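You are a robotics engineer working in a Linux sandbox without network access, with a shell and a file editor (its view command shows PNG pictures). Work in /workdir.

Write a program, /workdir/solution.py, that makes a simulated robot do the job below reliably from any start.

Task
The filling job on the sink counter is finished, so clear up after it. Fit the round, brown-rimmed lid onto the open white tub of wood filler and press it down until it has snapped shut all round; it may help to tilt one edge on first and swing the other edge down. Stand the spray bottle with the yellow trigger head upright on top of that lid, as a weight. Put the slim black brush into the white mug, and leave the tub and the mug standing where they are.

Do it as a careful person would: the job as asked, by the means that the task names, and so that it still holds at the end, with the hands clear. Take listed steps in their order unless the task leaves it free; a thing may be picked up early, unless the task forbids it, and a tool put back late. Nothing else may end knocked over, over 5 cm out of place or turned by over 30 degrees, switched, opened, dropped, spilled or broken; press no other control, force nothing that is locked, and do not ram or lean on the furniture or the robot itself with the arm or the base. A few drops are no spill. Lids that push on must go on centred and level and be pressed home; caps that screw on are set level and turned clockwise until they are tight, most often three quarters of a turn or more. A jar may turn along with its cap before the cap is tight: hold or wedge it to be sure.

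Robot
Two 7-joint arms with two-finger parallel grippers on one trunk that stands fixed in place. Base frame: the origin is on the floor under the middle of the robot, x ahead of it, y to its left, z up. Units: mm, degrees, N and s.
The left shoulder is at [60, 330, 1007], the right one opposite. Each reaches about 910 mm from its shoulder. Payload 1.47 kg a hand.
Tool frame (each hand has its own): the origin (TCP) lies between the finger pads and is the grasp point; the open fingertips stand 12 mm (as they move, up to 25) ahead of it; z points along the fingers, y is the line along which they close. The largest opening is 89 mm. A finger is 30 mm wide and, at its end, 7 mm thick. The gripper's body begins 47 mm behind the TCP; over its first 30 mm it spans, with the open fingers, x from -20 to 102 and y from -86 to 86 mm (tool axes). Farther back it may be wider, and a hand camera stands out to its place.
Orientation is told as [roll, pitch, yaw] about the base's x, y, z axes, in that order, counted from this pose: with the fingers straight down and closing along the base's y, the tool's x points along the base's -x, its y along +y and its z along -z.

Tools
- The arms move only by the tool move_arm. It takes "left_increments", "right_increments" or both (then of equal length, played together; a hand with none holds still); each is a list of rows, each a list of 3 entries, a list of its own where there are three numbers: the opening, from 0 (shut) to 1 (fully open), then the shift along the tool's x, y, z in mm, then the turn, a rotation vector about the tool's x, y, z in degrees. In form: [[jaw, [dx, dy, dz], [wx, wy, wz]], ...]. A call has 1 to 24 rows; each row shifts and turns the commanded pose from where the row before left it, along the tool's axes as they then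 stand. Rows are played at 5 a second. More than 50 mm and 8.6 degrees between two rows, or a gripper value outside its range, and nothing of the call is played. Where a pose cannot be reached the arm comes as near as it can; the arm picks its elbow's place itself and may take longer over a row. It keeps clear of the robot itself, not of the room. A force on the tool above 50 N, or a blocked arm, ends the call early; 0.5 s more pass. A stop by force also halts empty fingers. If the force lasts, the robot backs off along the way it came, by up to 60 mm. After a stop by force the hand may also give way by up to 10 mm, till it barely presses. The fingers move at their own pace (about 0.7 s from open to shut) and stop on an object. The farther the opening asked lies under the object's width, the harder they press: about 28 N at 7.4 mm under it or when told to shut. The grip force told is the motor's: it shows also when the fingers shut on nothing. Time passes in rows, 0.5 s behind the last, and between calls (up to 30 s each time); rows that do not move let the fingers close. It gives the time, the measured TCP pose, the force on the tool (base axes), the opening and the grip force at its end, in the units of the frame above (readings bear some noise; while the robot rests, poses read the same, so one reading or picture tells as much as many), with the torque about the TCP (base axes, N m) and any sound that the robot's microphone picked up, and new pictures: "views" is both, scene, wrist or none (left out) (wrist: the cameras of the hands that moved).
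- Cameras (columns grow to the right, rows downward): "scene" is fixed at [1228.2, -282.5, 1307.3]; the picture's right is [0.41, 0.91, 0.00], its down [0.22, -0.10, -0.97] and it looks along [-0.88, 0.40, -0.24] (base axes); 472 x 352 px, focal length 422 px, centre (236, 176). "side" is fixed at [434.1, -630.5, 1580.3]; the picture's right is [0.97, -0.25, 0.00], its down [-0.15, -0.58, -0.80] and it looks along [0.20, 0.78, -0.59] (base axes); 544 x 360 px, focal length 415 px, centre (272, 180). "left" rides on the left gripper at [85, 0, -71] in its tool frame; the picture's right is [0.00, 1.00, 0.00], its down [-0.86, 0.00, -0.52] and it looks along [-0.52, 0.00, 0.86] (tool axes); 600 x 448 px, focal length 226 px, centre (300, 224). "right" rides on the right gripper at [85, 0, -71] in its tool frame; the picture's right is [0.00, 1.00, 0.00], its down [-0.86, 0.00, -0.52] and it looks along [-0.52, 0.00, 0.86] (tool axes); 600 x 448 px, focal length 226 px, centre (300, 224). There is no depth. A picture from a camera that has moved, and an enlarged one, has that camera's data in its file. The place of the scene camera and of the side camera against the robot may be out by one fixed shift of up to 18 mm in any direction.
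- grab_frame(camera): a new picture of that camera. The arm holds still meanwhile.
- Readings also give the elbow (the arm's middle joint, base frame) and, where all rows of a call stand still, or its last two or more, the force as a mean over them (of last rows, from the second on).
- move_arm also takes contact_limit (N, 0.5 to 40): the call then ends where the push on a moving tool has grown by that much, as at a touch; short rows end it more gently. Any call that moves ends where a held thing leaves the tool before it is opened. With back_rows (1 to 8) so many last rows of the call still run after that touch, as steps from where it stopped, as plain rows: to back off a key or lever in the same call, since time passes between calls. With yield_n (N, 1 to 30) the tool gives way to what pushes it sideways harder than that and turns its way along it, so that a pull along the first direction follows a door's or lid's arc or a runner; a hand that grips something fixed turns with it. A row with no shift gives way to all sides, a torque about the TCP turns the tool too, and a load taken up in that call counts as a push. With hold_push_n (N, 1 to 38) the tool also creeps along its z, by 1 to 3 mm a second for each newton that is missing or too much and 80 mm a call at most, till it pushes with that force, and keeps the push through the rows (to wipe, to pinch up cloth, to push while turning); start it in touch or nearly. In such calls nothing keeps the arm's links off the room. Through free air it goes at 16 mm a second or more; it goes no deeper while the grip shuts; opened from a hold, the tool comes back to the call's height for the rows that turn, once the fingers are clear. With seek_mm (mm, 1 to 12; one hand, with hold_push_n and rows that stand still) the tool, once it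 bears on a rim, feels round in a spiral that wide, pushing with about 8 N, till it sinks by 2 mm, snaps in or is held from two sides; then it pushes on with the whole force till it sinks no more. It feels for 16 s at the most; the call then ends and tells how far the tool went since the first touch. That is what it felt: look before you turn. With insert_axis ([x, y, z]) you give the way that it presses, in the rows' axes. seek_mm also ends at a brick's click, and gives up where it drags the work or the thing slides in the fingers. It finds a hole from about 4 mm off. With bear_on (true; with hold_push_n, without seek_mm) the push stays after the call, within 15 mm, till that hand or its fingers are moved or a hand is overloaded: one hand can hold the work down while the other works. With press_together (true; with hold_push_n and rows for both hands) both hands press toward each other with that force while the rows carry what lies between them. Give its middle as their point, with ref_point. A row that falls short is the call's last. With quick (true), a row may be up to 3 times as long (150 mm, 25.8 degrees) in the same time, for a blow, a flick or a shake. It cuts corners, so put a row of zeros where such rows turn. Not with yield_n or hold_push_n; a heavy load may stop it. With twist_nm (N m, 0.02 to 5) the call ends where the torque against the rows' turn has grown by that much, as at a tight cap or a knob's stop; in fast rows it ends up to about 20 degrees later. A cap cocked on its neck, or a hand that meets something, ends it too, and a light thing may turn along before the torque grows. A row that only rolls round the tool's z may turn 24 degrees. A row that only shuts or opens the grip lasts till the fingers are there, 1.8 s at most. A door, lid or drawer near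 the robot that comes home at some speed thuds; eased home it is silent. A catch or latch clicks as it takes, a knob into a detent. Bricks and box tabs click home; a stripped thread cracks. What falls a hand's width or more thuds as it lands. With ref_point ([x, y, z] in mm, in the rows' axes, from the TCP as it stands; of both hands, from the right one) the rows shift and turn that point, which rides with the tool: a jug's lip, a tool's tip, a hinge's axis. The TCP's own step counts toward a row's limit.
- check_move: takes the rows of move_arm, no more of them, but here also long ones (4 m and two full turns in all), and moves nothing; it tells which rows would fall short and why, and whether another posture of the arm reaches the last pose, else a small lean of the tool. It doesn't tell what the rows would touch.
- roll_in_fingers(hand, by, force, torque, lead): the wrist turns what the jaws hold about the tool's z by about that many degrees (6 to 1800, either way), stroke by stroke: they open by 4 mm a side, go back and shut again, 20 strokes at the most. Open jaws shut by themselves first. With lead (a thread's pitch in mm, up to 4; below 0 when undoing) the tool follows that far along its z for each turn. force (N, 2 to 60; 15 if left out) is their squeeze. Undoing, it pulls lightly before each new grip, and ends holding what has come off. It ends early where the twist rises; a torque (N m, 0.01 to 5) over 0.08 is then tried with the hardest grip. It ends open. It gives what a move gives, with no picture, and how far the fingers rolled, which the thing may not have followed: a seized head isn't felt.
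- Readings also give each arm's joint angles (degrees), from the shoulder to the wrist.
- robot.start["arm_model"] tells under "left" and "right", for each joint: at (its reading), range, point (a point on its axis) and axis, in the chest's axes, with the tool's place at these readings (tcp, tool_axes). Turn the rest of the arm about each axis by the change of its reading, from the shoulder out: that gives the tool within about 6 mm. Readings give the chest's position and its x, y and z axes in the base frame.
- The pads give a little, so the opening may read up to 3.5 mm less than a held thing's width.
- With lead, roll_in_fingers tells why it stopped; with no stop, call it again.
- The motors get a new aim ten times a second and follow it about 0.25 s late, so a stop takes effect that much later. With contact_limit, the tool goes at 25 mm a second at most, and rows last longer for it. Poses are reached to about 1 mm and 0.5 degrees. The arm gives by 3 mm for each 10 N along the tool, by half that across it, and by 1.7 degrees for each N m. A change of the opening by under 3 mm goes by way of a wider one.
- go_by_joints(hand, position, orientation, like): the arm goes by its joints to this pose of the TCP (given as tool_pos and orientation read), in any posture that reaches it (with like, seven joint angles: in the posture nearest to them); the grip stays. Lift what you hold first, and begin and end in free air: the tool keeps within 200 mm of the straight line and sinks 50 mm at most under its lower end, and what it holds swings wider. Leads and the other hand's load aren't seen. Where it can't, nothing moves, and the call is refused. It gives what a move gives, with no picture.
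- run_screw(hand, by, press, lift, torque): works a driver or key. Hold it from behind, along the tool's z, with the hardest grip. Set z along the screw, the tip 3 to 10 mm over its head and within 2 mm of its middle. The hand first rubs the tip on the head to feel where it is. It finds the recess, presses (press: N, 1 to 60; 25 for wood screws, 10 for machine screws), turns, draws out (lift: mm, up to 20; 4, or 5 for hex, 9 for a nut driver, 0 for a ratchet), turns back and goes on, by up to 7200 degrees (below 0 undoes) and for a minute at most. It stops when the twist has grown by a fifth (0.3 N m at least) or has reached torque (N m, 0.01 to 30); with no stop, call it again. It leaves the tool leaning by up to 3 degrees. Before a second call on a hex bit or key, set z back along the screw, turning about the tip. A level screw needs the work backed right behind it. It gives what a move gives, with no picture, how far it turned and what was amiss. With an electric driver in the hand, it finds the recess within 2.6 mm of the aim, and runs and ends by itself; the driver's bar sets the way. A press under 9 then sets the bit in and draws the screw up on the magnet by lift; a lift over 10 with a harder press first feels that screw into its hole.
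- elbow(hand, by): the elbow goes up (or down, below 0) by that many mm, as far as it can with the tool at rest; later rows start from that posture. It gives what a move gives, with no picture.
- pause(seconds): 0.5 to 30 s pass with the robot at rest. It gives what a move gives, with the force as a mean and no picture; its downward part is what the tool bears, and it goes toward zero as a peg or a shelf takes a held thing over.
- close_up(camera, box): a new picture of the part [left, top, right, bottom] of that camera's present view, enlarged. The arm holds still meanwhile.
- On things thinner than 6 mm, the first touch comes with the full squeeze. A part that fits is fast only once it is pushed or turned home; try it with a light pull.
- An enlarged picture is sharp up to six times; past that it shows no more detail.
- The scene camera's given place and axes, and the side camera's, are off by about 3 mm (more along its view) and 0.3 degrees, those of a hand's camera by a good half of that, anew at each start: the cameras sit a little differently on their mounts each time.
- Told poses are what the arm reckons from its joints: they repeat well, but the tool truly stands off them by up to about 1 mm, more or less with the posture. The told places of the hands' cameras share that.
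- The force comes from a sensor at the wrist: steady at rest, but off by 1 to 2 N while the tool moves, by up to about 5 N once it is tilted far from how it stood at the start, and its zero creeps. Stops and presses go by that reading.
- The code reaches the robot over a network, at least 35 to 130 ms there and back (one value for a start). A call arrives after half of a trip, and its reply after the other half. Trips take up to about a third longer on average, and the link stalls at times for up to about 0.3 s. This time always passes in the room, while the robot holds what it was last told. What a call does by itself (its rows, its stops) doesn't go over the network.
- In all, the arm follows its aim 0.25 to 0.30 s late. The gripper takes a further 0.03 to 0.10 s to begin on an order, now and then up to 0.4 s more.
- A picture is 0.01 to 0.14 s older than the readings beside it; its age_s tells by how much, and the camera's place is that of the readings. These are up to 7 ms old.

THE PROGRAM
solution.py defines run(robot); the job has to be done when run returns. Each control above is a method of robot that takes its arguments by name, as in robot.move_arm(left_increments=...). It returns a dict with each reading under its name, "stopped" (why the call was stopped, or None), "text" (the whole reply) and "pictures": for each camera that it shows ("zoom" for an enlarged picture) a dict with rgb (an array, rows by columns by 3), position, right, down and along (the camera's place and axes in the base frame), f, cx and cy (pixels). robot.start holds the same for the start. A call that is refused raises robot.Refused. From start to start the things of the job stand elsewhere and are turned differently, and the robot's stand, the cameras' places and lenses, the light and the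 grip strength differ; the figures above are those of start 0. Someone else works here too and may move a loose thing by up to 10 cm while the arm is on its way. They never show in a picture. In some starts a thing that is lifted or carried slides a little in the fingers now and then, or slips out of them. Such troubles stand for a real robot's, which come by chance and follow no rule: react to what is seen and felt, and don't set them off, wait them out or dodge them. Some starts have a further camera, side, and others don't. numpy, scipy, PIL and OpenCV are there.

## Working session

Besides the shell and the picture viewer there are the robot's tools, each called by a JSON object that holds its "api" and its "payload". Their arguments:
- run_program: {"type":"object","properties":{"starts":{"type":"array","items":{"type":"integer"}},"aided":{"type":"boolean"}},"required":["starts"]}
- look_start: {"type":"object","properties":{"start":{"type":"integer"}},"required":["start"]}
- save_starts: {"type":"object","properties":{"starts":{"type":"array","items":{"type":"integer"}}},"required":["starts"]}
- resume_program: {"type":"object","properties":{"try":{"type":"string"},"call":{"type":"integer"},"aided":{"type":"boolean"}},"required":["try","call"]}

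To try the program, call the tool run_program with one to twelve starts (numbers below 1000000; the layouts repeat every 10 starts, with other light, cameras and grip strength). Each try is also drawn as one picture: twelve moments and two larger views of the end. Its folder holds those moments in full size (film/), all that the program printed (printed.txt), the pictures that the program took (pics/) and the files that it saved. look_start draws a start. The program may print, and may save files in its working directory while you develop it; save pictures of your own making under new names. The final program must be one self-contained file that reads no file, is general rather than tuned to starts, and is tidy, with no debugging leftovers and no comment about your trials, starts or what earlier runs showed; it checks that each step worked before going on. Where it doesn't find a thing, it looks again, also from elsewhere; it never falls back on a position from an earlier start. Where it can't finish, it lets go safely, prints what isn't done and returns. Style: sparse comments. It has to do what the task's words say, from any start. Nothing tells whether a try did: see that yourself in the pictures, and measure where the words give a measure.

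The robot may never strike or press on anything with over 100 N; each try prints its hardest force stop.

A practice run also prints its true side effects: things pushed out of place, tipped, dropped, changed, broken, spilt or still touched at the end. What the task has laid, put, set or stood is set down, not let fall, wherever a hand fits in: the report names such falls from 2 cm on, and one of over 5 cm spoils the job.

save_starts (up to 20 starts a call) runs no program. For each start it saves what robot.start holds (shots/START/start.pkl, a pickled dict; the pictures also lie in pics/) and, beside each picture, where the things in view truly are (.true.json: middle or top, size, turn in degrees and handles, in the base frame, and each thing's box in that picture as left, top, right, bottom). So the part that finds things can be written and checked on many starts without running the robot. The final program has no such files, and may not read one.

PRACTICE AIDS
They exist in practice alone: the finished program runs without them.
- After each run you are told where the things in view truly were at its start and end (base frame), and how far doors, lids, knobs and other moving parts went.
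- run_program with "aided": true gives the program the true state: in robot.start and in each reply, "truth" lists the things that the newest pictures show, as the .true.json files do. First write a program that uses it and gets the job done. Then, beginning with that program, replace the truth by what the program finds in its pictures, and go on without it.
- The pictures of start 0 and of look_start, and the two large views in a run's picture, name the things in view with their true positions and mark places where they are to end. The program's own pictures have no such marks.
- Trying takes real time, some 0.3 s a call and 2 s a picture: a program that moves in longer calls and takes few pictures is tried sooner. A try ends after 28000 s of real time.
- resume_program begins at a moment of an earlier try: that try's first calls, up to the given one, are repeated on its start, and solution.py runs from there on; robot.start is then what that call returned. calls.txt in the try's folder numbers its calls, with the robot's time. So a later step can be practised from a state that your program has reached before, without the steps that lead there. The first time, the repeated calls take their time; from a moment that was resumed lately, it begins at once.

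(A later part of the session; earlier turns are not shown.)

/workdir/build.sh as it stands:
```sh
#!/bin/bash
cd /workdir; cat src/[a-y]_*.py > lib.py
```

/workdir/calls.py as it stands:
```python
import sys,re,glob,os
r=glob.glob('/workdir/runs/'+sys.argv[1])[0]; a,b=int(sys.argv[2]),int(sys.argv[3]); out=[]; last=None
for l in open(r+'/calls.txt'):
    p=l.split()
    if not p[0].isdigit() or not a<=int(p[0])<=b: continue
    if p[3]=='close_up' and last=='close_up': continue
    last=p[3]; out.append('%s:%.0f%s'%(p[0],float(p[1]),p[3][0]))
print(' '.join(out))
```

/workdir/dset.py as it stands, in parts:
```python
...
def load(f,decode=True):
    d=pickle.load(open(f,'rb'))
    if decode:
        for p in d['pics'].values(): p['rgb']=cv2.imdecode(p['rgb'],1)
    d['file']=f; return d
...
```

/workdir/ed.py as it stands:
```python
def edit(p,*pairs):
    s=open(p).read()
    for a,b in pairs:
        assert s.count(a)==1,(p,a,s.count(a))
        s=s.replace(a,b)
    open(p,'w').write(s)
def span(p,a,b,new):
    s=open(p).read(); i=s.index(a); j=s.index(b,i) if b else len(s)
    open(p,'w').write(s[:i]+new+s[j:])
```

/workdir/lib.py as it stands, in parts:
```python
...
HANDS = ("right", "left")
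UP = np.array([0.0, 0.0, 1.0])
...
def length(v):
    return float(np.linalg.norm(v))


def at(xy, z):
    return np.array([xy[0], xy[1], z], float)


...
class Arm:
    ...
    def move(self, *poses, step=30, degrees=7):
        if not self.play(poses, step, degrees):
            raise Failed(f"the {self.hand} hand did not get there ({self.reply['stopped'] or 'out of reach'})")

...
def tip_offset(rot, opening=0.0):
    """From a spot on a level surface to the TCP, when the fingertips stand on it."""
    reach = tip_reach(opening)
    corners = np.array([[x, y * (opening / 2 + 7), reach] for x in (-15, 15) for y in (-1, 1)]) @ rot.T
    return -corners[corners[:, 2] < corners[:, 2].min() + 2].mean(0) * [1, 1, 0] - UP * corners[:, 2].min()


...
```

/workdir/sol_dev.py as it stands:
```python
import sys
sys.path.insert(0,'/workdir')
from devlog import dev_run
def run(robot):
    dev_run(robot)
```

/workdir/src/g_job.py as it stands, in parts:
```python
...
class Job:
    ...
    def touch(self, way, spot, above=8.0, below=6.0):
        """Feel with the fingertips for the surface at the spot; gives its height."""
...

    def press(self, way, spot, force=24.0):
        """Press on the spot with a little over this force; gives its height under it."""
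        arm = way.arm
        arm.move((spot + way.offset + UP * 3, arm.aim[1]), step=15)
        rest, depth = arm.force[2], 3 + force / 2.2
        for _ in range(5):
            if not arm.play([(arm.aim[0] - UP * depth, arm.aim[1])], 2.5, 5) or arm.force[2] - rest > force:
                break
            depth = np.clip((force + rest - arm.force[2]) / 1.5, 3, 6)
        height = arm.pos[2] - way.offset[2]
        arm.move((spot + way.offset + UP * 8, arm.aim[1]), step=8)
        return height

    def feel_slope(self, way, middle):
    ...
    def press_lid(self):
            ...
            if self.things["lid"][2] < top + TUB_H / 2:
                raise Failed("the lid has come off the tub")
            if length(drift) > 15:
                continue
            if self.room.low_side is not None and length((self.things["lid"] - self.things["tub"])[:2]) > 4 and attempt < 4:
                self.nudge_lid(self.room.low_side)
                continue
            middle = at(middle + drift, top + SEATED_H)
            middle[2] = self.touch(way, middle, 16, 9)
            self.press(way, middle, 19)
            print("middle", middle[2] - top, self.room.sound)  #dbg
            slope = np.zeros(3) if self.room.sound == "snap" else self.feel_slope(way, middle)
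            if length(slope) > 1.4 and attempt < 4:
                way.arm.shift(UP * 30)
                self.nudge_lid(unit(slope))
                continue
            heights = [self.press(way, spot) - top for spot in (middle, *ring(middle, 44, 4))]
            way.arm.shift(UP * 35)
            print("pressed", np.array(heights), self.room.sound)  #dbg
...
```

```bash
cd /workdir; for r in runs/084_*; do echo "== $r"; grep -E "heard|rim \[|pressed \[|middle |held_lid" $r/log.txt | cut -c1-75; done
```

```text
== runs/084_start133
  117s #105 L16 held_lid True [  -0.     0.2   62.8    2.2  623.2 -173.2] s
  120s #110 L17 held_lid True [   0.2   -0.1   62.8    2.3  623.6 -173. ] s
  129s #118 L18 held_lid True [   0.6    0.1   62.4    2.   621.8 -172.8] s
    heard 139  snap
>> 162s #142 middle 95.87701482954219 snap
>> 205s #171 pressed [91.3 91.3 91.5 91.4 91.2] snap
== runs/084_start134
  139s #118 L18 held_lid True [  -1.1   -2.    62.5    1.5  418.3 -568.5] s
  141s #123 L19 held_lid True [  -0.9   -1.7   62.6    1.7  418.5 -568.6] s
  151s #131 L20 held_lid True [  -1.1   -2.    63.     1.7  418.4 -568.3] s
    heard 146  snap
>> 174s #149 middle 95.30000000000007 snap
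>> 201s #170 pressed [94.6 94.9 94.6 94.6 94.9] snap
== runs/084_start139
  113s #106 L16 held_lid True [  -2.     0.5   62.8    1.5  628.3 -141.5] s
  115s #111 L17 held_lid True [  -2.1   -0.1   63.     1.6  628.4 -141.7] s
  125s #119 L18 held_lid True [  -1.7    0.1   62.8    1.7  625.8 -141.3] s
    heard 139  snap
>> 152s #141 middle 95.62256998614612 snap
>> 199s #177 pressed [89.6 89.8 89.7 89.7 89.7] snap
== runs/084_start141
  116s #92 L16 held_lid True [   0.2   -0.4   64.3   15.1  686.2 -175. ] sc
  118s #96 L17 held_lid True [   0.1   -0.    64.2    7.2  686.2 -174.8] sc
  128s #103 L18 held_lid True [   0.2   -0.2   63.8    2.3  686.1 -174.8] s
>> 166s #127 middle 95.33330619231333 None
>> 189s #140 rim [92.2 95.5 97.4 95.4]
    heard 167  snap
>> 220s #169 middle 93.23330619231342 snap
>> 266s #202 pressed [90.6 90.5 90.4 90.4 90.3] snap
== runs/084_start143
  113s #94 L14 held_lid True [  -1.9   -0.5   62.7   16.4  628.3 -171.7] sc
  115s #99 L15 held_lid True [  -1.6   -0.3   63.2   16.4  628.9 -171.6] sc
  124s #107 L16 held_lid True [  -1.5   -0.3   63.3   13.   626.8 -171. ] s
    heard 127  snap
>> 158s #131 middle 93.77701482954217 snap
>> 194s #158 pressed [92.9 93.2 93.  92.8 92.9] snap
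== runs/084_start144
  139s #118 L18 held_lid True [   1.1    0.7   65.1    1.7  420.1 -567.9] s
  141s #123 L19 held_lid True [   0.8    0.5   64.2    1.8  420.2 -568.6] s
  151s #131 L20 held_lid True [   0.5    0.6   64.2    2.3  420.6 -567.2] s
    heard 146  snap
>> 173s #149 middle 93.90000000000009 snap
>> 203s #172 pressed [93.3 93.4 93.2 93.5 93.2] snap
== runs/084_start149
  116s #106 L16 held_lid True [   0.8    1.1   63.4    2.1  626.1 -143. ] s
  119s #111 L17 held_lid True [   1.8    0.6   62.7    2.1  625.9 -142.9] s
  128s #119 L18 held_lid True [   1.8    0.7   69.     2.5  625.3 -142.8] s
>> 156s #141 middle 95.82256998614594 None
>> 179s #154 rim [92.3 96.7 97.4 93.7]
    heard 194  snap
>> 224s #197 middle 93.03488959346805 snap
>> 266s #229 pressed [90.7 90.7 90.7 90.4 90.4] snap
== runs/084_start204
  132s #114 L18 held_lid True [  -0.3    0.3   63.8    2.2  420.3 -570.4] s
  134s #119 L19 held_lid True [  -0.6    0.7   64.2    2.3  420.3 -570.3] s
  144s #127 L20 held_lid True [   0.5    0.3   61.8    2.3  420.2 -570.9] s
    heard 141  snap
>> 164s #144 middle 93.70000000000005 snap
>> 191s #165 pressed [93.  93.2 93.2 93.3 93. ] snap
```

```bash
cd /workdir; cat > probe_lid.py <<'P'
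import json
from lib import *
def run(robot):
    plan=json.load(open('/workdir/arg.json'))
    def TT():
        t={}
        for c in ('scene','left','right'):
            rep=robot.grab_frame(camera=c)
            if 'heard:' in rep['text']: print('   heard in picture')
            t.update({t['name']:t for t in rep.get('truth') or []})
            if 'lid' in t and 'wood filler tub' in t: break
        return t
    def T():
        t=TT()
        return (np.array(t['lid']['centre'])-t['wood filler tub']['centre']).tolist(),t['lid']['tilt'],t['lid']['foot_top_z']
    r=robot.pause(seconds=.5); t=TT(); c=np.array(t['lid']['centre'])
    h=min(HANDS,key=lambda h:length(r[h+'_tool_pos']-c))
    def show(r,l=''):
        print(l,r[h+'_tool_pos'][2],r[h+'_ft_force'][2],r['text'].partition('heard:')[2][:20].strip(),T()[2])
    def mv(rows,**k): return robot.move_arm(**{h+'_increments':rows},**k)
    R=Rotation.from_euler('xyz',r[h+'_orientation'],degrees=True).as_matrix()@np.diag([-1,1,-1.])
    off=tip_offset(R); show(r,'start')
    def rows(d,n): return [[0,(R.T@np.array(d,float)/n).tolist(),[0,0,0]]]*n
    for z0,depth,n in plan:
        d=at(c,z0)+off-r[h+'_tool_pos']
        r=mv(rows(at(d,0),1)+rows(UP*d[2],2))
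        r=mv(rows(-UP*depth,n)); show(r,(depth,n))
        r=mv(rows(UP*(depth+3),3)); show(r,'up')
P
cat > solution.py <<'P'
import sys
sys.path.insert(0,'/workdir')
from probe_lid import run
P
echo '[[1043,5,8],[1043,6,8],[1043,7,10],[1043,8,10],[1043,9,12],[1043,10,12],[1043,11,12],[1043,13,12]]' > arg.json
```

```text
(no output)
```

{"api": "resume_program", "payload": {"try": "084_start134", "call": 145, "aided": true}}

```text
start 134: the program ran to its end; ended at 212 s after 43 calls; force stops 0; side effects: none; picture: runs/085_start134/film.png
truly, at the start (base frame, mm): wood filler tub middle [420.0, -569.0, 990.0], turned -90.0 degrees; spray bottle of green cleaner middle [615.0, -320.0, 1064.0], turned -90.0 degrees; lid middle [260.0, -559.0, 950.0], turned -90.0 degrees; black detail brush middle [438.0, -374.0, 949.0], turned 101.0 degrees; enamel mug middle [560.0, -524.0, 985.0], turned -90.0 degrees; spray head middle [615.0, -313.0, 1100.0], turned -90.0 degrees; spray trigger middle [615.0, -291.0, 1196.0], turned to -0.0 degrees (shut 0.0, open 18.0)
truly, at the end (base frame, mm): wood filler tub middle [420.0, -568.0, 990.0], turned -90.0 degrees; spray bottle of green cleaner middle [615.0, -320.0, 1064.0], turned -90.0 degrees; lid middle [420.0, -568.0, 1034.0], turned -115.0 degrees; black detail brush middle [438.0, -374.0, 949.0], turned 101.0 degrees; enamel mug middle [560.0, -524.0, 985.0], turned -90.0 degrees; swing spout middle [520.0, -878.0, 1069.0], turned to 0.0 degrees (shut -35.0, open 70.0); hot tap middle [599.0, -851.0, 999.0], turned to 0.0 degrees (shut 0.0, open 85.0); spray head middle [615.0, -313.0, 1100.0], turned -90.0 degrees; spray trigger middle [615.0, -291.0, 1196.0], turned to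 -0.0 degrees (shut 0.0, open 18.0); cold tap middle [599.0, -953.0, 999.0], turned to 0.0 degrees (shut 0.0, open 85.0)
truly, parts that move: spray trigger turns from 0 (shut) to 18 (open) degrees: -0 at the start, -0 to -0 on the way, -0 at the end; swing spout turns from -35 (shut) to 70 (open) degrees: 0 at the start, 0 to 0 on the way, 0 at the end; hot tap turns from 0 (shut) to 85 (open) degrees: 0 at the start, 0 to 0 on the way, 0 at the end; cold tap turns from 0 (shut) to 85 (open) degrees: 0 at the start, 0 to 0 on the way, 0 at the end
start 1065.2 -0.1  [1030.0, 1039.0]
(5, 8) 1064.7 4.0  [1030.0, 1039.0]
up 1070.7 -0.5 snap [1030.0, 1039.0]
(6, 8) 1064.8 3.9  [1030.0, 1039.0]
up 1071.1 -0.3  [1030.0, 1039.0]
(7, 10) 1064.9 7.5  [1030.0, 1039.0]
up 1070.9 -0.5  [1030.0, 1039.0]
(8, 10) 1064.9 8.7  [1030.0, 1039.0]
up 1070.9 -0.3  [1030.0, 1039.0]
(9, 12) 1065.0 9.1  [1030.0, 1039.0]
up 1071.6 -0.5  [1030.0, 1039.0]
(10, 12) 1064.8 11.0  [1030.0, 1039.0]
up 1071.6 -0.3  [1030.0, 1039.0]
(11, 12) 1064.5 14.5  [1030.0, 1039.0]
up 1070.6 -0.2  [1030.0, 1039.0]
(13, 12) 1064.6 17.9  [1030.0, 1039.0]
up 1070.3 -0.3  [1030.0, 1039.0]
```

```bash
cd /workdir; python - <<'P'
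from ed import *
edit('src/g_job.py',
('''    def press(self, way, spot, force=24.0):
        """Press on the spot with a little over this force; gives its height under it."""
        arm = way.arm
        arm.move((spot + way.offset + UP * 3, arm.aim[1]), step=15)
        rest, depth = arm.force[2], 3 + force / 2.2
        for _ in range(5):
''','''    def press(self, way, spot, force=24.0, above=4.0):
        """Press on the spot in one go, with a little over this force; gives its height under it."""
        arm = way.arm
        arm.move((spot + way.offset + UP * above, arm.aim[1]), step=15)
        rest, depth = arm.force[2], above + force / 2.5
        for _ in range(6):
'''),
('''        arm.move((spot + way.offset + UP * 8, arm.aim[1]), step=8)
        return height
''','''        arm.move((at(arm.aim[0], arm.pos[2] + 8), arm.aim[1]), step=8)
        return height
'''),
('''            middle[2] = self.touch(way, middle, 16, 9)
            self.press(way, middle, 19)
''','''            middle[2] = self.press(way, middle, 19, 12) + 1
'''))
P
./build.sh; cp sol_dev.py solution.py
```

```text
(no output)
```

{"api": "run_program", "payload": {"starts": [134,144,143,149,141,154,150,152,155,156], "aided": true}}

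```text
start 134: the program ran to its end; ended at 671 s after 747 calls; force stops 0; side effects: none; picture: runs/086_start134/film.png
truly, at the start (base frame, mm): wood filler tub middle [420.0, -569.0, 990.0], turned -90.0 degrees; spray bottle of green cleaner middle [615.0, -320.0, 1064.0], turned -90.0 degrees; lid middle [260.0, -559.0, 950.0], turned -90.0 degrees; black detail brush middle [438.0, -374.0, 949.0], turned 101.0 degrees; enamel mug middle [560.0, -524.0, 985.0], turned -90.0 degrees; spray head middle [615.0, -313.0, 1100.0], turned -90.0 degrees; spray trigger middle [615.0, -291.0, 1196.0], turned to -0.0 degrees (shut 0.0, open 18.0)
truly, at the end (base frame, mm): wood filler tub middle [420.0, -568.0, 990.0], turned -90.0 degrees; spray bottle of green cleaner middle [423.0, -569.0, 1157.0], turned -95.0 degrees; lid middle [420.0, -568.0, 1033.0], turned -115.0 degrees; black detail brush middle [562.0, -537.0, 1013.0], turned 89.0 degrees; enamel mug middle [560.0, -524.0, 985.0], turned -90.0 degrees; spray trigger middle [425.0, -540.0, 1289.0], turned to -0.0 degrees (shut 0.0, open 18.0); spray head middle [423.0, -561.0, 1193.0], turned -95.0 degrees
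truly, parts that move: spray trigger turns from 0 (shut) to 18 (open) degrees: -0 at the start, -0 to -0 on the way, -0 at the end; swing spout turns from -35 (shut) to 70 (open) degrees: 0 at the start, 0 to 0 on the way, 0 at the end; hot tap turns from 0 (shut) to 85 (open) degrees: 0 at the start, 0 to 0 on the way, 0 at the end; cold tap turns from 0 (shut) to 85 (open) degrees: 0 at the start, 0 to 0 on the way, 0 at the end
252s #226 the bottle has slid in the fingers
318s #309 the bottle has slid in the fingers
382s #394 the bottle has slid in the fingers
447s #470 the bottle has slid in the fingers
516s #552 the bottle has slid in the fingers
end 670s 747 calls

start 144: the program ran to its end; ended at 343 s after 335 calls; force stops 0; side effects: none; picture: runs/086_start144/film.png
truly, at the start (base frame, mm): wood filler tub middle [420.0, -569.0, 990.0], turned -90.0 degrees; spray bottle of green cleaner middle [615.0, -320.0, 1064.0], turned -90.0 degrees; lid middle [260.0, -559.0, 950.0], turned -90.0 degrees; black detail brush middle [438.0, -374.0, 949.0], turned 101.0 degrees; enamel mug middle [560.0, -524.0, 985.0], turned -90.0 degrees; spray head middle [615.0, -312.0, 1100.0], turned -90.0 degrees; spray trigger middle [615.0, -291.0, 1196.0], turned to -0.0 degrees (shut 0.0, open 18.0)
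truly, at the end (base frame, mm): wood filler tub middle [423.0, -569.0, 990.0], turned -90.0 degrees; spray bottle of green cleaner middle [422.0, -566.0, 1157.0], turned -94.0 degrees; lid middle [423.0, -569.0, 1033.0], turned -115.0 degrees; black detail brush middle [563.0, -530.0, 1002.0], turned -77.0 degrees; enamel mug middle [560.0, -524.0, 985.0], turned -90.0 degrees; spray trigger middle [424.0, -537.0, 1289.0], turned to -0.0 degrees (shut 0.0, open 18.0); spray head middle [423.0, -559.0, 1193.0], turned -94.0 degrees
truly, parts that move: spray trigger turns from 0 (shut) to 18 (open) degrees: -0 at the start, -0 to -0 on the way, -0 at the end; swing spout turns from -35 (shut) to 70 (open) degrees: 0 at the start, 0 to 0 on the way, 0 at the end; hot tap turns from 0 (shut) to 85 (open) degrees: 0 at the start, 0 to 0 on the way, 0 at the end; cold tap turns from 0 (shut) to 85 (open) degrees: 0 at the start, 0 to 0 on the way, 0 at the end
end 341s 335 calls

start 143: the program ran to its end; ended at 575 s after 582 calls; force stops 0; side effects: none; picture: runs/086_start143/film.png
truly, at the start (base frame, mm): wood filler tub middle [624.0, -172.0, 990.0], turned 120.0 degrees; spray bottle of green cleaner middle [572.0, 175.0, 1064.0], turned -45.0 degrees; lid middle [490.0, -245.0, 950.0], turned -45.0 degrees; black detail brush middle [549.0, 35.0, 949.0], turned -92.0 degrees; enamel mug middle [740.0, -36.0, 985.0], turned 87.0 degrees; spray trigger middle [552.0, 195.0, 1196.0], turned to -0.0 degrees (shut 0.0, open 18.0); spray head middle [567.0, 180.0, 1100.0], turned -45.0 degrees
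truly, at the end (base frame, mm): wood filler tub middle [623.0, -170.0, 990.0], turned 120.0 degrees; spray bottle of green cleaner middle [628.0, -174.0, 1157.0], turned -48.0 degrees; lid middle [623.0, -170.0, 1033.0], turned -43.0 degrees; black detail brush middle [751.0, -40.0, 1004.0], turned -142.0 degrees; enamel mug middle [741.0, -36.0, 985.0], turned 87.0 degrees; spray trigger middle [609.0, -152.0, 1289.0], turned to -0.0 degrees (shut 0.0, open 18.0); spray head middle [623.0, -168.0, 1193.0], turned -48.0 degrees
truly, parts that move: spray trigger turns from 0 (shut) to 18 (open) degrees: -0 at the start, -0 to -0 on the way, -0 at the end; swing spout turns from -35 (shut) to 70 (open) degrees: 0 at the start, 0 to 0 on the way, 0 at the end; hot tap turns from 0 (shut) to 85 (open) degrees: 0 at the start, 0 to 0 on the way, 0 at the end; cold tap turns from 0 (shut) to 85 (open) degrees: 0 at the start, 0 to 0 on the way, 0 at the end
269s #235 the bottle has slid in the fingers
388s #376 the brush was moved
444s #425 the brush slipped out of the fingers
497s #484 the brush slipped out of the fingers
end 573s 582 calls

start 149: the program ran to its end; ended at 388 s after 399 calls; force stops 0; side effects: none; picture: runs/086_start149/film.png
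truly, at the start (base frame, mm): wood filler tub middle [625.0, -143.0, 990.0], turned 166.0 degrees; spray bottle of green cleaner middle [578.0, 181.0, 1064.0], turned -45.0 degrees; lid middle [496.0, -240.0, 950.0], turned -45.0 degrees; black detail brush middle [570.0, 19.0, 949.0], turned 65.0 degrees; enamel mug middle [728.0, 4.0, 985.0], turned 118.0 degrees; spray trigger middle [557.0, 201.0, 1196.0], turned to -0.0 degrees (shut 0.0, open 18.0); spray head middle [572.0, 186.0, 1100.0], turned -45.0 degrees
truly, at the end (base frame, mm): wood filler tub middle [625.0, -144.0, 990.0], turned 166.0 degrees; spray bottle of green cleaner middle [624.0, -142.0, 1157.0], turned -50.0 degrees; lid middle [625.0, -144.0, 1033.0], turned -44.0 degrees; black detail brush middle [741.0, 4.0, 1004.0], turned -120.0 degrees; enamel mug middle [728.0, 4.0, 985.0], turned 118.0 degrees; spray trigger middle [605.0, -120.0, 1289.0], turned to -0.0 degrees (shut 0.0, open 18.0); spray head middle [619.0, -136.0, 1193.0], turned -50.0 degrees
truly, parts that move: spray trigger turns from 0 (shut) to 18 (open) degrees: -0 at the start, -0 to -0 on the way, -0 at the end; swing spout turns from -35 (shut) to 70 (open) degrees: 0 at the start, 0 to 0 on the way, 0 at the end; hot tap turns from 0 (shut) to 85 (open) degrees: 0 at the start, 0 to 0 on the way, 0 at the end; cold tap turns from 0 (shut) to 85 (open) degrees: 0 at the start, 0 to 0 on the way, 0 at the end
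310s #302 the brush slipped out of the fingers
end 386s 399 calls

start 141: the program ran to its end; ended at 436 s after 370 calls; force stops 0; side effects: none; picture: runs/086_start141/film.png
truly, at the start (base frame, mm): wood filler tub middle [685.0, -174.0, 990.0], turned -143.0 degrees; spray bottle of green cleaner middle [617.0, 182.0, 1064.0], turned -45.0 degrees; lid middle [535.0, -238.0, 950.0], turned -45.0 degrees; black detail brush middle [571.0, -26.0, 949.0], turned 65.0 degrees; enamel mug middle [723.0, -1.0, 985.0], turned -45.0 degrees; spray trigger middle [597.0, 202.0, 1196.0], turned to -0.0 degrees (shut 0.0, open 18.0); spray head middle [612.0, 187.0, 1100.0], turned -45.0 degrees
truly, at the end (base frame, mm): wood filler tub middle [684.0, -173.0, 990.0], turned -144.0 degrees; spray bottle of green cleaner middle [689.0, -169.0, 1157.0], turned -53.0 degrees; lid middle [684.0, -173.0, 1033.0], turned -45.0 degrees; black detail brush middle [738.0, 16.0, 1011.0], turned 177.0 degrees; enamel mug middle [722.0, -1.0, 985.0], turned -45.0 degrees; spray trigger middle [672.0, -146.0, 1289.0], turned to -0.0 degrees (shut 0.0, open 18.0); spray head middle [684.0, -163.0, 1193.0], turned -53.0 degrees
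truly, parts that move: spray trigger turns from 0 (shut) to 18 (open) degrees: -0 at the start, -0 to -0 on the way, -0 at the end; swing spout turns from -35 (shut) to 70 (open) degrees: 0 at the start, 0 to 0 on the way, 0 at the end; hot tap turns from 0 (shut) to 85 (open) degrees: 0 at the start, 0 to 0 on the way, 0 at the end; cold tap turns from 0 (shut) to 85 (open) degrees: 0 at the start, 0 to 0 on the way, 0 at the end
NO SIDE
260s #204 the bottle has slid in the fingers
end 434s 370 calls

start 154: the program ran to its end; ended at 343 s after 323 calls; force stops 0; side effects: none; picture: runs/086_start154/film.png
truly, at the start (base frame, mm): wood filler tub middle [420.0, -569.0, 990.0], turned -90.0 degrees; spray bottle of green cleaner middle [615.0, -320.0, 1064.0], turned -90.0 degrees; lid middle [260.0, -559.0, 950.0], turned -90.0 degrees; black detail brush middle [438.0, -374.0, 949.0], turned 101.0 degrees; enamel mug middle [560.0, -524.0, 985.0], turned -90.0 degrees; spray trigger middle [615.0, -291.0, 1196.0], turned to -0.0 degrees (shut 0.0, open 18.0); spray head middle [615.0, -313.0, 1100.0], turned -90.0 degrees
truly, at the end (base frame, mm): wood filler tub middle [422.0, -570.0, 990.0], turned -90.0 degrees; spray bottle of green cleaner middle [425.0, -572.0, 1157.0], turned -101.0 degrees; lid middle [422.0, -570.0, 1033.0], turned -116.0 degrees; black detail brush middle [567.0, -527.0, 1005.0], turned 86.0 degrees; enamel mug middle [560.0, -524.0, 985.0], turned -90.0 degrees; spray trigger middle [430.0, -544.0, 1289.0], turned to -0.0 degrees (shut 0.0, open 18.0); spray head middle [426.0, -565.0, 1193.0], turned -101.0 degrees
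truly, parts that move: spray trigger turns from 0 (shut) to 18 (open) degrees: -0 at the start, -0 to -0 on the way, -0 at the end; swing spout turns from -35 (shut) to 70 (open) degrees: 0 at the start, 0 to 0 on the way, 0 at the end; hot tap turns from 0 (shut) to 85 (open) degrees: 0 at the start, 0 to 0 on the way, 0 at the end; cold tap turns from 0 (shut) to 85 (open) degrees: 0 at the start, 0 to 0 on the way, 0 at the end
end 341s 323 calls

start 150: the program ran to its end; ended at 347 s after 293 calls; force stops 0; side effects: none; picture: runs/086_start150/film.png
truly, at the start (base frame, mm): wood filler tub middle [685.0, -109.0, 990.0], turned 164.0 degrees; spray bottle of green cleaner middle [662.0, 207.0, 1064.0], turned -45.0 degrees; lid middle [581.0, -213.0, 950.0], turned -45.0 degrees; black detail brush middle [638.0, 60.0, 949.0], turned -123.0 degrees; enamel mug middle [768.0, 24.0, 985.0], turned -45.0 degrees; spray trigger middle [642.0, 228.0, 1196.0], turned to -0.0 degrees (shut 0.0, open 18.0); spray head middle [657.0, 213.0, 1100.0], turned -45.0 degrees
truly, at the end (base frame, mm): wood filler tub middle [685.0, -108.0, 990.0], turned 164.0 degrees; spray bottle of green cleaner middle [686.0, -106.0, 1157.0], turned -37.0 degrees; lid middle [685.0, -108.0, 1033.0], turned -44.0 degrees; black detail brush middle [772.0, 23.0, 1002.0], turned -40.0 degrees; enamel mug middle [767.0, 25.0, 985.0], turned -45.0 degrees; spray trigger middle [663.0, -89.0, 1289.0], turned to -0.0 degrees (shut 0.0, open 18.0); spray head middle [680.0, -102.0, 1193.0], turned -37.0 degrees
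truly, parts that move: spray trigger turns from 0 (shut) to 18 (open) degrees: -0 at the start, -0 to -0 on the way, -0 at the end; swing spout turns from -35 (shut) to 70 (open) degrees: 0 at the start, 0 to 0 on the way, 0 at the end; hot tap turns from 0 (shut) to 85 (open) degrees: 0 at the start, 0 to 0 on the way, 0 at the end; cold tap turns from 0 (shut) to 85 (open) degrees: 0 at the start, 0 to 0 on the way, 0 at the end
NO SIDE
end 344s 293 calls

start 152: the program ran to its end; ended at 548 s after 535 calls; force stops 0; side effects: none; picture: runs/086_start152/film.png
truly, at the start (base frame, mm): wood filler tub middle [664.0, -128.0, 990.0], turned 20.0 degrees; spray bottle of green cleaner middle [611.0, 188.0, 1064.0], turned -45.0 degrees; lid middle [529.0, -232.0, 950.0], turned -45.0 degrees; black detail brush middle [567.0, 45.0, 949.0], turned 87.0 degrees; enamel mug middle [716.0, 5.0, 985.0], turned -45.0 degrees; spray trigger middle [590.0, 209.0, 1196.0], turned to -0.0 degrees (shut 0.0, open 18.0); spray head middle [606.0, 194.0, 1100.0], turned -45.0 degrees
truly, at the end (base frame, mm): wood filler tub middle [664.0, -126.0, 990.0], turned 20.0 degrees; spray bottle of green cleaner middle [665.0, -137.0, 1157.0], turned 168.0 degrees; lid middle [664.0, -126.0, 1033.0], turned -46.0 degrees; black detail brush middle [710.0, 0.0, 1004.0], turned 84.0 degrees; enamel mug middle [716.0, 5.0, 985.0], turned -45.0 degrees; spray head middle [673.0, -138.0, 1193.0], turned 168.0 degrees; spray trigger middle [694.0, -143.0, 1289.0], turned to -0.0 degrees (shut 0.0, open 18.0)
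truly, parts that move: spray trigger turns from 0 (shut) to 18 (open) degrees: -0 at the start, -0 to -0 on the way, -0 at the end; swing spout turns from -35 (shut) to 70 (open) degrees: 0 at the start, 0 to 0 on the way, 0 at the end; hot tap turns from 0 (shut) to 85 (open) degrees: 0 at the start, 0 to 0 on the way, 0 at the end; cold tap turns from 0 (shut) to 85 (open) degrees: 0 at the start, 0 to 0 on the way, 0 at the end
278s #234 the bottle has slid in the fingers
299s #247 the left hand did not get there (out of reach)
301s #248 the left arm was stopped on its way
360s #327 the bottle has slid in the fingers
381s #341 the left hand did not get there (out of reach)
385s #343 the left arm was stopped on its way
end 545s 535 calls

start 155: the program ran to its end; ended at 362 s after 333 calls; force stops 0; side effects: none; picture: runs/086_start155/film.png
truly, at the start (base frame, mm): wood filler tub middle [662.0, -138.0, 990.0], turned -45.0 degrees; spray bottle of green cleaner middle [624.0, 175.0, 1064.0], turned -45.0 degrees; lid middle [542.0, -244.0, 950.0], turned -45.0 degrees; black detail brush middle [548.0, 50.0, 949.0], turned -175.0 degrees; enamel mug middle [768.0, -23.0, 985.0], turned 89.0 degrees; spray trigger middle [604.0, 195.0, 1196.0], turned to -0.0 degrees (shut 0.0, open 18.0); spray head middle [619.0, 180.0, 1100.0], turned -45.0 degrees
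truly, at the end (base frame, mm): wood filler tub middle [662.0, -137.0, 990.0], turned -45.0 degrees; spray bottle of green cleaner middle [662.0, -137.0, 1157.0], turned -49.0 degrees; lid middle [662.0, -137.0, 1033.0], turned -45.0 degrees; black detail brush middle [782.0, -46.0, 1004.0], turned 143.0 degrees; enamel mug middle [768.0, -23.0, 985.0], turned 89.0 degrees; spray trigger middle [643.0, -116.0, 1289.0], turned to -0.0 degrees (shut 0.0, open 18.0); spray head middle [657.0, -132.0, 1193.0], turned -49.0 degrees
truly, parts that move: spray trigger turns from 0 (shut) to 18 (open) degrees: -0 at the start, -0 to -0 on the way, -0 at the end; swing spout turns from -35 (shut) to 70 (open) degrees: 0 at the start, 0 to 0 on the way, 0 at the end; hot tap turns from 0 (shut) to 85 (open) degrees: 0 at the start, 0 to 0 on the way, 0 at the end; cold tap turns from 0 (shut) to 85 (open) degrees: 0 at the start, 0 to 0 on the way, 0 at the end
end 360s 333 calls

start 156: the program ran to its end; ended at 380 s after 313 calls; force stops 0; side effects: none; picture: runs/086_start156/film.png
truly, at the start (base frame, mm): wood filler tub middle [654.0, -139.0, 990.0], turned -31.0 degrees; spray bottle of green cleaner middle [630.0, 169.0, 1064.0], turned -45.0 degrees; lid middle [546.0, -249.0, 950.0], turned -45.0 degrees; black detail brush middle [584.0, -13.0, 949.0], turned 62.0 degrees; enamel mug middle [771.0, -32.0, 985.0], turned 100.0 degrees; spray trigger middle [610.0, 190.0, 1196.0], turned to -0.0 degrees (shut 0.0, open 18.0); spray head middle [625.0, 175.0, 1100.0], turned -45.0 degrees
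truly, at the end (base frame, mm): wood filler tub middle [653.0, -138.0, 990.0], turned -31.0 degrees; spray bottle of green cleaner middle [653.0, -136.0, 1157.0], turned -44.0 degrees; lid middle [653.0, -138.0, 1033.0], turned -46.0 degrees; black detail brush middle [792.0, -49.0, 1004.0], turned 150.0 degrees; enamel mug middle [771.0, -32.0, 985.0], turned 100.0 degrees; spray trigger middle [632.0, -116.0, 1289.0], turned to -0.0 degrees (shut 0.0, open 18.0); spray head middle [648.0, -131.0, 1193.0], turned -44.0 degrees
truly, parts that move: spray trigger turns from 0 (shut) to 18 (open) degrees: -0 at the start, -0 to -0 on the way, -0 at the end; swing spout turns from -35 (shut) to 70 (open) degrees: 0 at the start, 0 to 0 on the way, 0 at the end; hot tap turns from 0 (shut) to 85 (open) degrees: 0 at the start, 0 to 0 on the way, 0 at the end; cold tap turns from 0 (shut) to 85 (open) degrees: 0 at the start, 0 to 0 on the way, 0 at the end
NO SIDE
end 378s 313 calls
```

```bash
cd /workdir; for r in runs/086_*; do echo "== $r"; grep -E "heard|rim \[|pressed \[|middle " $r/log.txt | cut -c1-75; done
```

```text
== runs/086_start134
    heard 145  snap
>> 174s #147 middle 94.50000000000011 snap
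>> 202s #168 pressed [93.3 93.6 93.  93.1 93.5] snap
== runs/086_start141
    heard 122  snap
>> 167s #125 middle 91.53330619231338 snap
>> 210s #157 pressed [90.5 90.2 90.3 90.3 90.4] snap
== runs/086_start143
>> 151s #124 middle 95.97701482954221 None
>> 174s #137 rim [93.  97.2 98.4 92.6]
    heard 158  snap
>> 193s #160 middle 93.07701482954212 snap
>> 229s #187 pressed [92.1 92.1 92.1 91.7 92. ] snap
== runs/086_start144
    heard 145  snap
>> 171s #146 middle 93.09999999999991 snap
>> 201s #169 pressed [92.1 92.1 92.2 92.  92.1] snap
== runs/086_start149
    heard 136  snap
>> 154s #139 middle 90.82256998614594 snap
>> 205s #180 pressed [89.4 89.4 89.3 89.4 89.4] snap
== runs/086_start150
    heard 117  snap
>> 150s #119 middle 91.47737945776271 snap
>> 196s #153 pressed [90.5 90.4 90.3 90.6 90.4] snap
== runs/086_start152
    heard 142  snap
>> 178s #144 middle 91.87701482954208 snap
>> 221s #175 pressed [91.1 90.8 91.  91.2 91.2] snap
    heard 248  thud
== runs/086_start154
    heard 144  snap
>> 182s #146 middle 93.5 snap
>> 212s #169 pressed [92.8 92.8 92.3 92.6 92.7] snap
== runs/086_start155
    heard 138  snap
>> 174s #140 middle 92.3770148295423 snap
>> 218s #173 pressed [91.4 91.3 91.4 91.2 91.5] snap
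== runs/086_start156
>> 157s #119 middle 95.27701482954217 None
>> 182s #132 rim [92.3 92.7 92.2 92. ]
    heard 136  snap
>> 229s #167 pressed [90.9 91.1 91.  91.1 90.9] snap
```

```bash
cd /workdir; sed -n '/pressed/,$p' runs/086_start152/log.txt | cut -c1-190 | head -90; python calls.py 086_start152 215 260
```

```text
>> 221s #175 pressed [91.1 90.8 91.  91.2 91.2] snap
  234s #186 L20 lid 16 [ 663.5 -127.2 1027.2] moved 2 merit 2.24 sc69/74 ri84/100 le94/100 si88/100 err [-0.5 -1.2 -1.1] 0.1s
  234s #190 L21 bottle 16 [609.8 186.3 944.7] moved 0 merit 1.55 sc73/100 ri63/100 le51/100 si86/100 err [-1.2 -1.7 -0.3] 0.2s
  234s #194 L22 mug 16 [705.6  14.8 944.7] moved 1 merit 2.11 sc64/76 ri87/100 le91/100 si77/89 err [ 0.2 -0.9 -0.3] 0.1s
  250s #205 L23 bottle 16 [610.9 189.5 944.7] moved 3 merit 1.75 sc70/100 ri55/92 le79/100 si86/100 err [-0.1  1.5 -0.3] 0.2s
  254s #211 L24 bottle 16 [611.2 189.9 944.7] moved 1 merit 1.69 sc71/100 ri50/84 le78/100 si82/94 err [ 0.2  1.9 -0.3] 0.2s
  256s #216 L25 bottle 16 [611.5 190.  944.7] moved 1 merit 1.62 sc71/98 ri48/81 le75/98 si78/92 err [ 0.5  2.  -0.3] 0.2s
  259s #221 L26 bottle 16 [611.8 190.2 944.7] moved 1 merit 1.43 sc71/96 ri38/62 le52/75 si78/90 err [ 0.8  2.2 -0.3] 0.2s
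>> 267s #226 swing [-0.2 -0.2  0. ] True 48.4
>> 270s #228 swing [-0.4 -0.2  0. ] True 48.4
>> 273s #230 swing [-6.6 -2.5  0. ] True 48.4
>> 275s #232 swing [-20.3  -6.    0. ] True 48.4
>> 278s #234 swing [-34.3  -8.4   0. ] True 48.4
>> 278s #234 the bottle has slid in the fingers
>> 287s #239 lowered 126.90002469759202 [-2.3 -0.6  2.1] 50.7
>> 299s #247 the left hand did not get there (out of reach)
    heard 248  thud
    STOP 248 stopped (left hand): the held thing left the tool; the commanded pose is now the measured one
>> 301s #248 the left arm was stopped on its way
  309s #257 L27 tub 16 [ 664.4 -126.9  944.7] moved 1 merit 0.66 sc35/46 ri31/41 le44/48 si10/67 err [ 0.4 -0.9 -0.3] 0.1s
  309s #261 L28 mug 16 [706.1  15.6 944.7] moved 1 merit 2.12 sc67/78 ri86/100 le90/100 si77/89 err [ 0.7  0.  -0.3] 0.1s
  309s #265 L29 bottle 16 [587.2 173.  944.7] moved 19 merit -0.08 sc19/100 ri12/100 le40/100 si18/100 err [15.2 -9.  -0.3] 0.2s
  309s #269 L30 bottle 130 [572.2 181.  944.7] moved 33 merit 1.69 sc61/100 ri70/100 le88/100 si67/100 err [ 0.2 -1.  -0.3] 0.9s
  309s #273 L31 bottle 16 [572.2 181.  944.7] moved 0 merit 1.56 sc61/100 ri66/100 le85/100 si62/100 err [ 0.2 -1.  -0.3] 0.2s
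  309s #277 L32 lid 16 [ 663.7 -126.9 1027.2] moved 0 merit 2.25 sc69/74 ri84/100 le94/100 si88/100 err [-0.3 -0.9 -1.1] 0.1s
  309s #281 L33 bottle 16 [571.8 180.9 944.7] moved 0 merit 1.60 sc63/100 ri69/100 le85/100 si62/100 err [-0.2 -1.1 -0.3] 0.2s
  309s #285 L34 mug 16 [705.5  14.9 944.7] moved 1 merit 2.07 sc62/76 ri85/100 le90/100 si77/89 err [ 0.1 -0.7 -0.3] 0.1s
  332s #298 L35 bottle 16 [572.8 184.1 944.7] moved 3 merit 1.67 sc66/100 ri71/94 le79/100 si68/100 err [ 0.8  2.1 -0.3] 0.3s
  336s #304 L36 bottle 16 [573.  184.2 944.7] moved 0 merit 1.66 sc66/100 ri70/90 le81/100 si63/96 err [ 1.   2.2 -0.3] 0.2s
  338s #309 L37 bottle 16 [572.9 184.3 944.7] moved 0 merit 1.59 sc65/100 ri62/80 le82/100 si61/94 err [ 0.9  2.3 -0.3] 0.2s
  341s #314 L38 bottle 16 [573.2 184.4 944.7] moved 1 merit 1.25 sc64/96 ri46/61 le52/73 si59/92 err [ 1.2  2.4 -0.3] 0.2s
>> 350s #319 swing [-0.3 -1.4  0. ] True 48.4
>> 352s #321 swing [-3.9 -4.9  0. ] True 47.3
>> 355s #323 swing [-9.1 -4.5  0. ] True 47.3
>> 358s #325 swing [-17.4  -7.1   0. ] True 47.3
>> 360s #327 swing [-30.5  -7.    0. ] True 47.3
>> 360s #327 the bottle has slid in the fingers
>> 370s #332 lowered 124.80003997977519 [-0.4 -0.9 -1. ] 50.1
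>> 381s #341 the left hand did not get there (out of reach)
    STOP 343 stopped (left hand): the held thing left the tool; the commanded pose is now the measured one
>> 385s #343 the left arm was stopped on its way
  391s #351 L39 tub 16 [ 664.  -127.3  944.7] moved 0 merit 0.67 sc37/48 ri31/41 le43/46 si12/68 err [-0.  -1.3 -0.3] 0.1s
  391s #355 L40 mug 16 [705.3  15.5 944.7] moved 1 merit 1.64 sc63/77 ri85/100 le50/100 si74/89 err [-0.1 -0.1 -0.3] 0.1s
  391s #359 L41 bottle 16 None None  0.1s
  391s #363 L42 bottle 130 [557.1 140.2 944.7] moved 52 merit 1.05 sc56/100 ri52/100 le61/100 si54/100 err [-10.9   4.2   1.7] BAD tilt 6 1.8s
  391s #367 L43 bottle 16 [557.5 140.2 944.7] moved 0 merit 0.95 sc59/100 ri46/100 le55/100 si54/100 err [-10.5   4.2   1.7] BAD tilt 6 0.3s
  391s #371 L44 lid 16 [ 663.6 -127.2 1027.2] moved 0 merit 2.18 sc65/74 ri83/100 le94/100 si86/100 err [-0.4 -1.2 -1.1] 0.2s
  391s #375 L45 bottle 16 [556.3 139.7 944.7] moved 1 merit 0.89 sc48/100 ri50/100 le70/100 si39/100 err [-11.7   3.7   1.7] BAD tilt 6 0.2s
  391s #379 L46 mug 16 [704.9  15.2 944.7] moved 1 merit 1.75 sc66/76 ri89/100 le36/38 si74/89 err [-0.5 -0.4 -0.3] 0.1s
  418s #390 L47 bottle 16 [558.8 138.9 944.7] moved 3 merit 1.13 sc42/50 ri52/100 le63/100 si55/81 err [-9.2  2.9  1.7] BAD tilt 6 0.3s
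  422s #396 L48 bottle 16 [559.2 138.8 944.7] moved 0 merit 0.97 sc38/47 ri56/100 le57/100 si39/69 err [-8.8  2.8  1.7] BAD tilt 6 0.2s
  424s #401 L49 bottle 16 [559.  139.5 944.7] moved 1 merit 0.99 sc35/43 ri56/92 le60/100 si34/54 err [-9.   3.5  1.7] BAD tilt 6 0.2s
  427s #406 L50 bottle 16 [557.2 140.4 944.7] moved 2 merit 0.79 sc31/33 ri46/81 le48/95 si27/40 err [-10.8   4.4   1.7] BAD tilt 6 0.2s
>> 436s #411 swing [5.8 2.5 0. ] True 47.9
>> 438s #413 swing [6.  2.3 0. ] True 47.9
>> 441s #415 swing [4.1 0.7 0. ] True 47.9
>> 444s #417 swing [ 4.6 -0.7  0. ] True 47.9
>> 447s #419 swing [0.6 0.9 0. ] True 47.9
>> 450s #421 swing [ 0.3 -2.1  0. ] True 47.9
  450s #424 L51 lid 16 [ 663.8 -128.6 1027.2] moved 1 merit 1.67 sc68/74 le94/100 si86/100 err [-0.2 -2.6 -1.1] 0.1s
>> 460s #428 lowered 12.099979481660512 [ 0.  -1.4  2.5] 47.9
  461s #433 L52 lid 16 [ 664.  -128.8 1027.2] moved 2 merit 0.98 sc44/74 ri0/3 le73/100 si62/100 err [-0.  -2.8 -1.1] 0.2s
>> 461s #433 down [ 0.5 -0.9  4. ]
  475s #445 L53 lid 16 [ 663.5 -127.1 1027.2] moved 0 merit 1.29 sc42/48 ri54/70 le55/62 si53/75 err [-0.5 -1.1 -1.1] 0.1s
  475s #449 L54 bottle 16 [ 664.  -137.3 1036.7] moved 10 merit 1.74 sc61/100 ri89/100 le64/100 si77/100 err [-1.  -0.3 -1.3] 0.2s
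  475s #453 L55 bottle 130 [ 664.  -137.3 1036.7] moved 10 merit 1.84 sc62/100 ri89/100 le66/100 si86/100 err [-1.  -0.3 -1.3] 2.0s
  475s #457 L56 bottle 16 [ 664.1 -137.4 1036.7] moved 0 merit 1.72 sc62/100 ri90/100 le62/100 si77/100 err [-0.9 -0.4 -1.3] 0.2s
  475s #461 L57 mug 16 [705.4  14.6 944.7] moved 1 merit 1.82 sc33/40 ri92/100 le91/100 si57/68 err [ 0.  -1.  -0.3] 0.1s
  475s #465 L58 brush 16 [577.2  30.6 949.4] moved 20 merit 0.47 sc29/50 ri45/100 le43/100 si14/36 err [-14.2 -31.2  -0.6] BAD yaw 1 0.8s
  475s #469 L59 brush 130 [592.1  62.1 949.4] moved 37 merit 1.41 sc31/31 ri81/100 le84/100 si20/22 err [ 0.8  0.3 -0.6] yaw 1 10.0s
  475s #473 L60 brush 16 [591.6  63.  949.4] moved 1 merit 1.36 sc30/34 ri80/100 le81/100 si20/22 err [ 0.3  1.1 -0.6] yaw 1 0.9s
  502s #480 L61 brush 16 [590.6  62.7 949.4] moved 1 merit 1.49 sc31/34 ri63/65 le100/100 si20/22 err [-0.8  0.8 -0.6] yaw 1 0.8s
  506s #485 L62 brush 16 [590.6  62.7 949.4] moved 0 merit 1.07 sc15/29 ri31/34 le97/100 si18/20 err [-0.7  0.9 -0.6] yaw 1 0.9s
  511s #492 L63 brush 16 [590.4  62.7 949.4] moved 0 merit 1.07 sc18/18 ri25/25 le97/100 si13/13 err [-1.   0.9 -0.6] yaw 1 0.8s
>> 511s #492 brush (1, 136, 15, 0, 1) left [ 0.  -0.3  0.1]
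  524s #500 L64 held_brush 2.16 0 [1.8 7.2 0.4]
  524s #504 L65 mug 16 [705.   15.1 944.7] moved 1 merit 1.21 sc35/40 ri90/100 le6/14 si54/68 err [-0.4 -0.5 -0.3] 0.1s
>> 533s #507 in mug True [-0.8 -1.2 -0.3] 9.2
  533s #511 L66 mug 16 [705.   14.5 944.7] moved 1 merit 1.08 sc35/40 ri52/56 le44/84 si48/57 err [-0.4 -2.1 -0.3] 0.1s
  545s #523 L67 mug 16 [705.2  15.  944.7] moved 0 merit 1.62 sc32/40 ri83/100 le82/100 si56/66 err [-0.1 -0.6 -0.3] 0.1s
  545s #527 L68 brush_in_mug True 1.00 0.86
  545s #531 L69 lid 16 [ 663.7 -127.1 1027.2] moved 0 merit 1.31 sc30/33 ri55/70 le68/74 si48/62 err [-0.3 -1.1 -1.1] 0.1s
  545s #535 L70 bottle 16 [ 664.  -137.2 1036.7] moved 0 merit 1.73 sc62/100 ri92/100 le60/100 si77/100 err [-1.  -0.2 -1.3] 0.3s
>> 545s #535 Done: shutting the tub.
>> 545s #535 Done: standing the bottle on the lid.
>> 545s #535 Done: putting the brush into the mug.
215:257c 217:259m 218:259c 222:261p 223:263m 224:264m 225:266m 226:267p 227:269m 228:270p 229:271m 230:273p 231:274m 232:275p 233:277m 234:278p 235:279p 236:283m 237:285m 238:286m 239:287p 240:288p 241:290m 242:291m 243:293m 244:295m 245:296m 246:298m 247:299m 248:301g 249:303g 250:304g 251:306g 252:307g 253:309m 254:309c
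```

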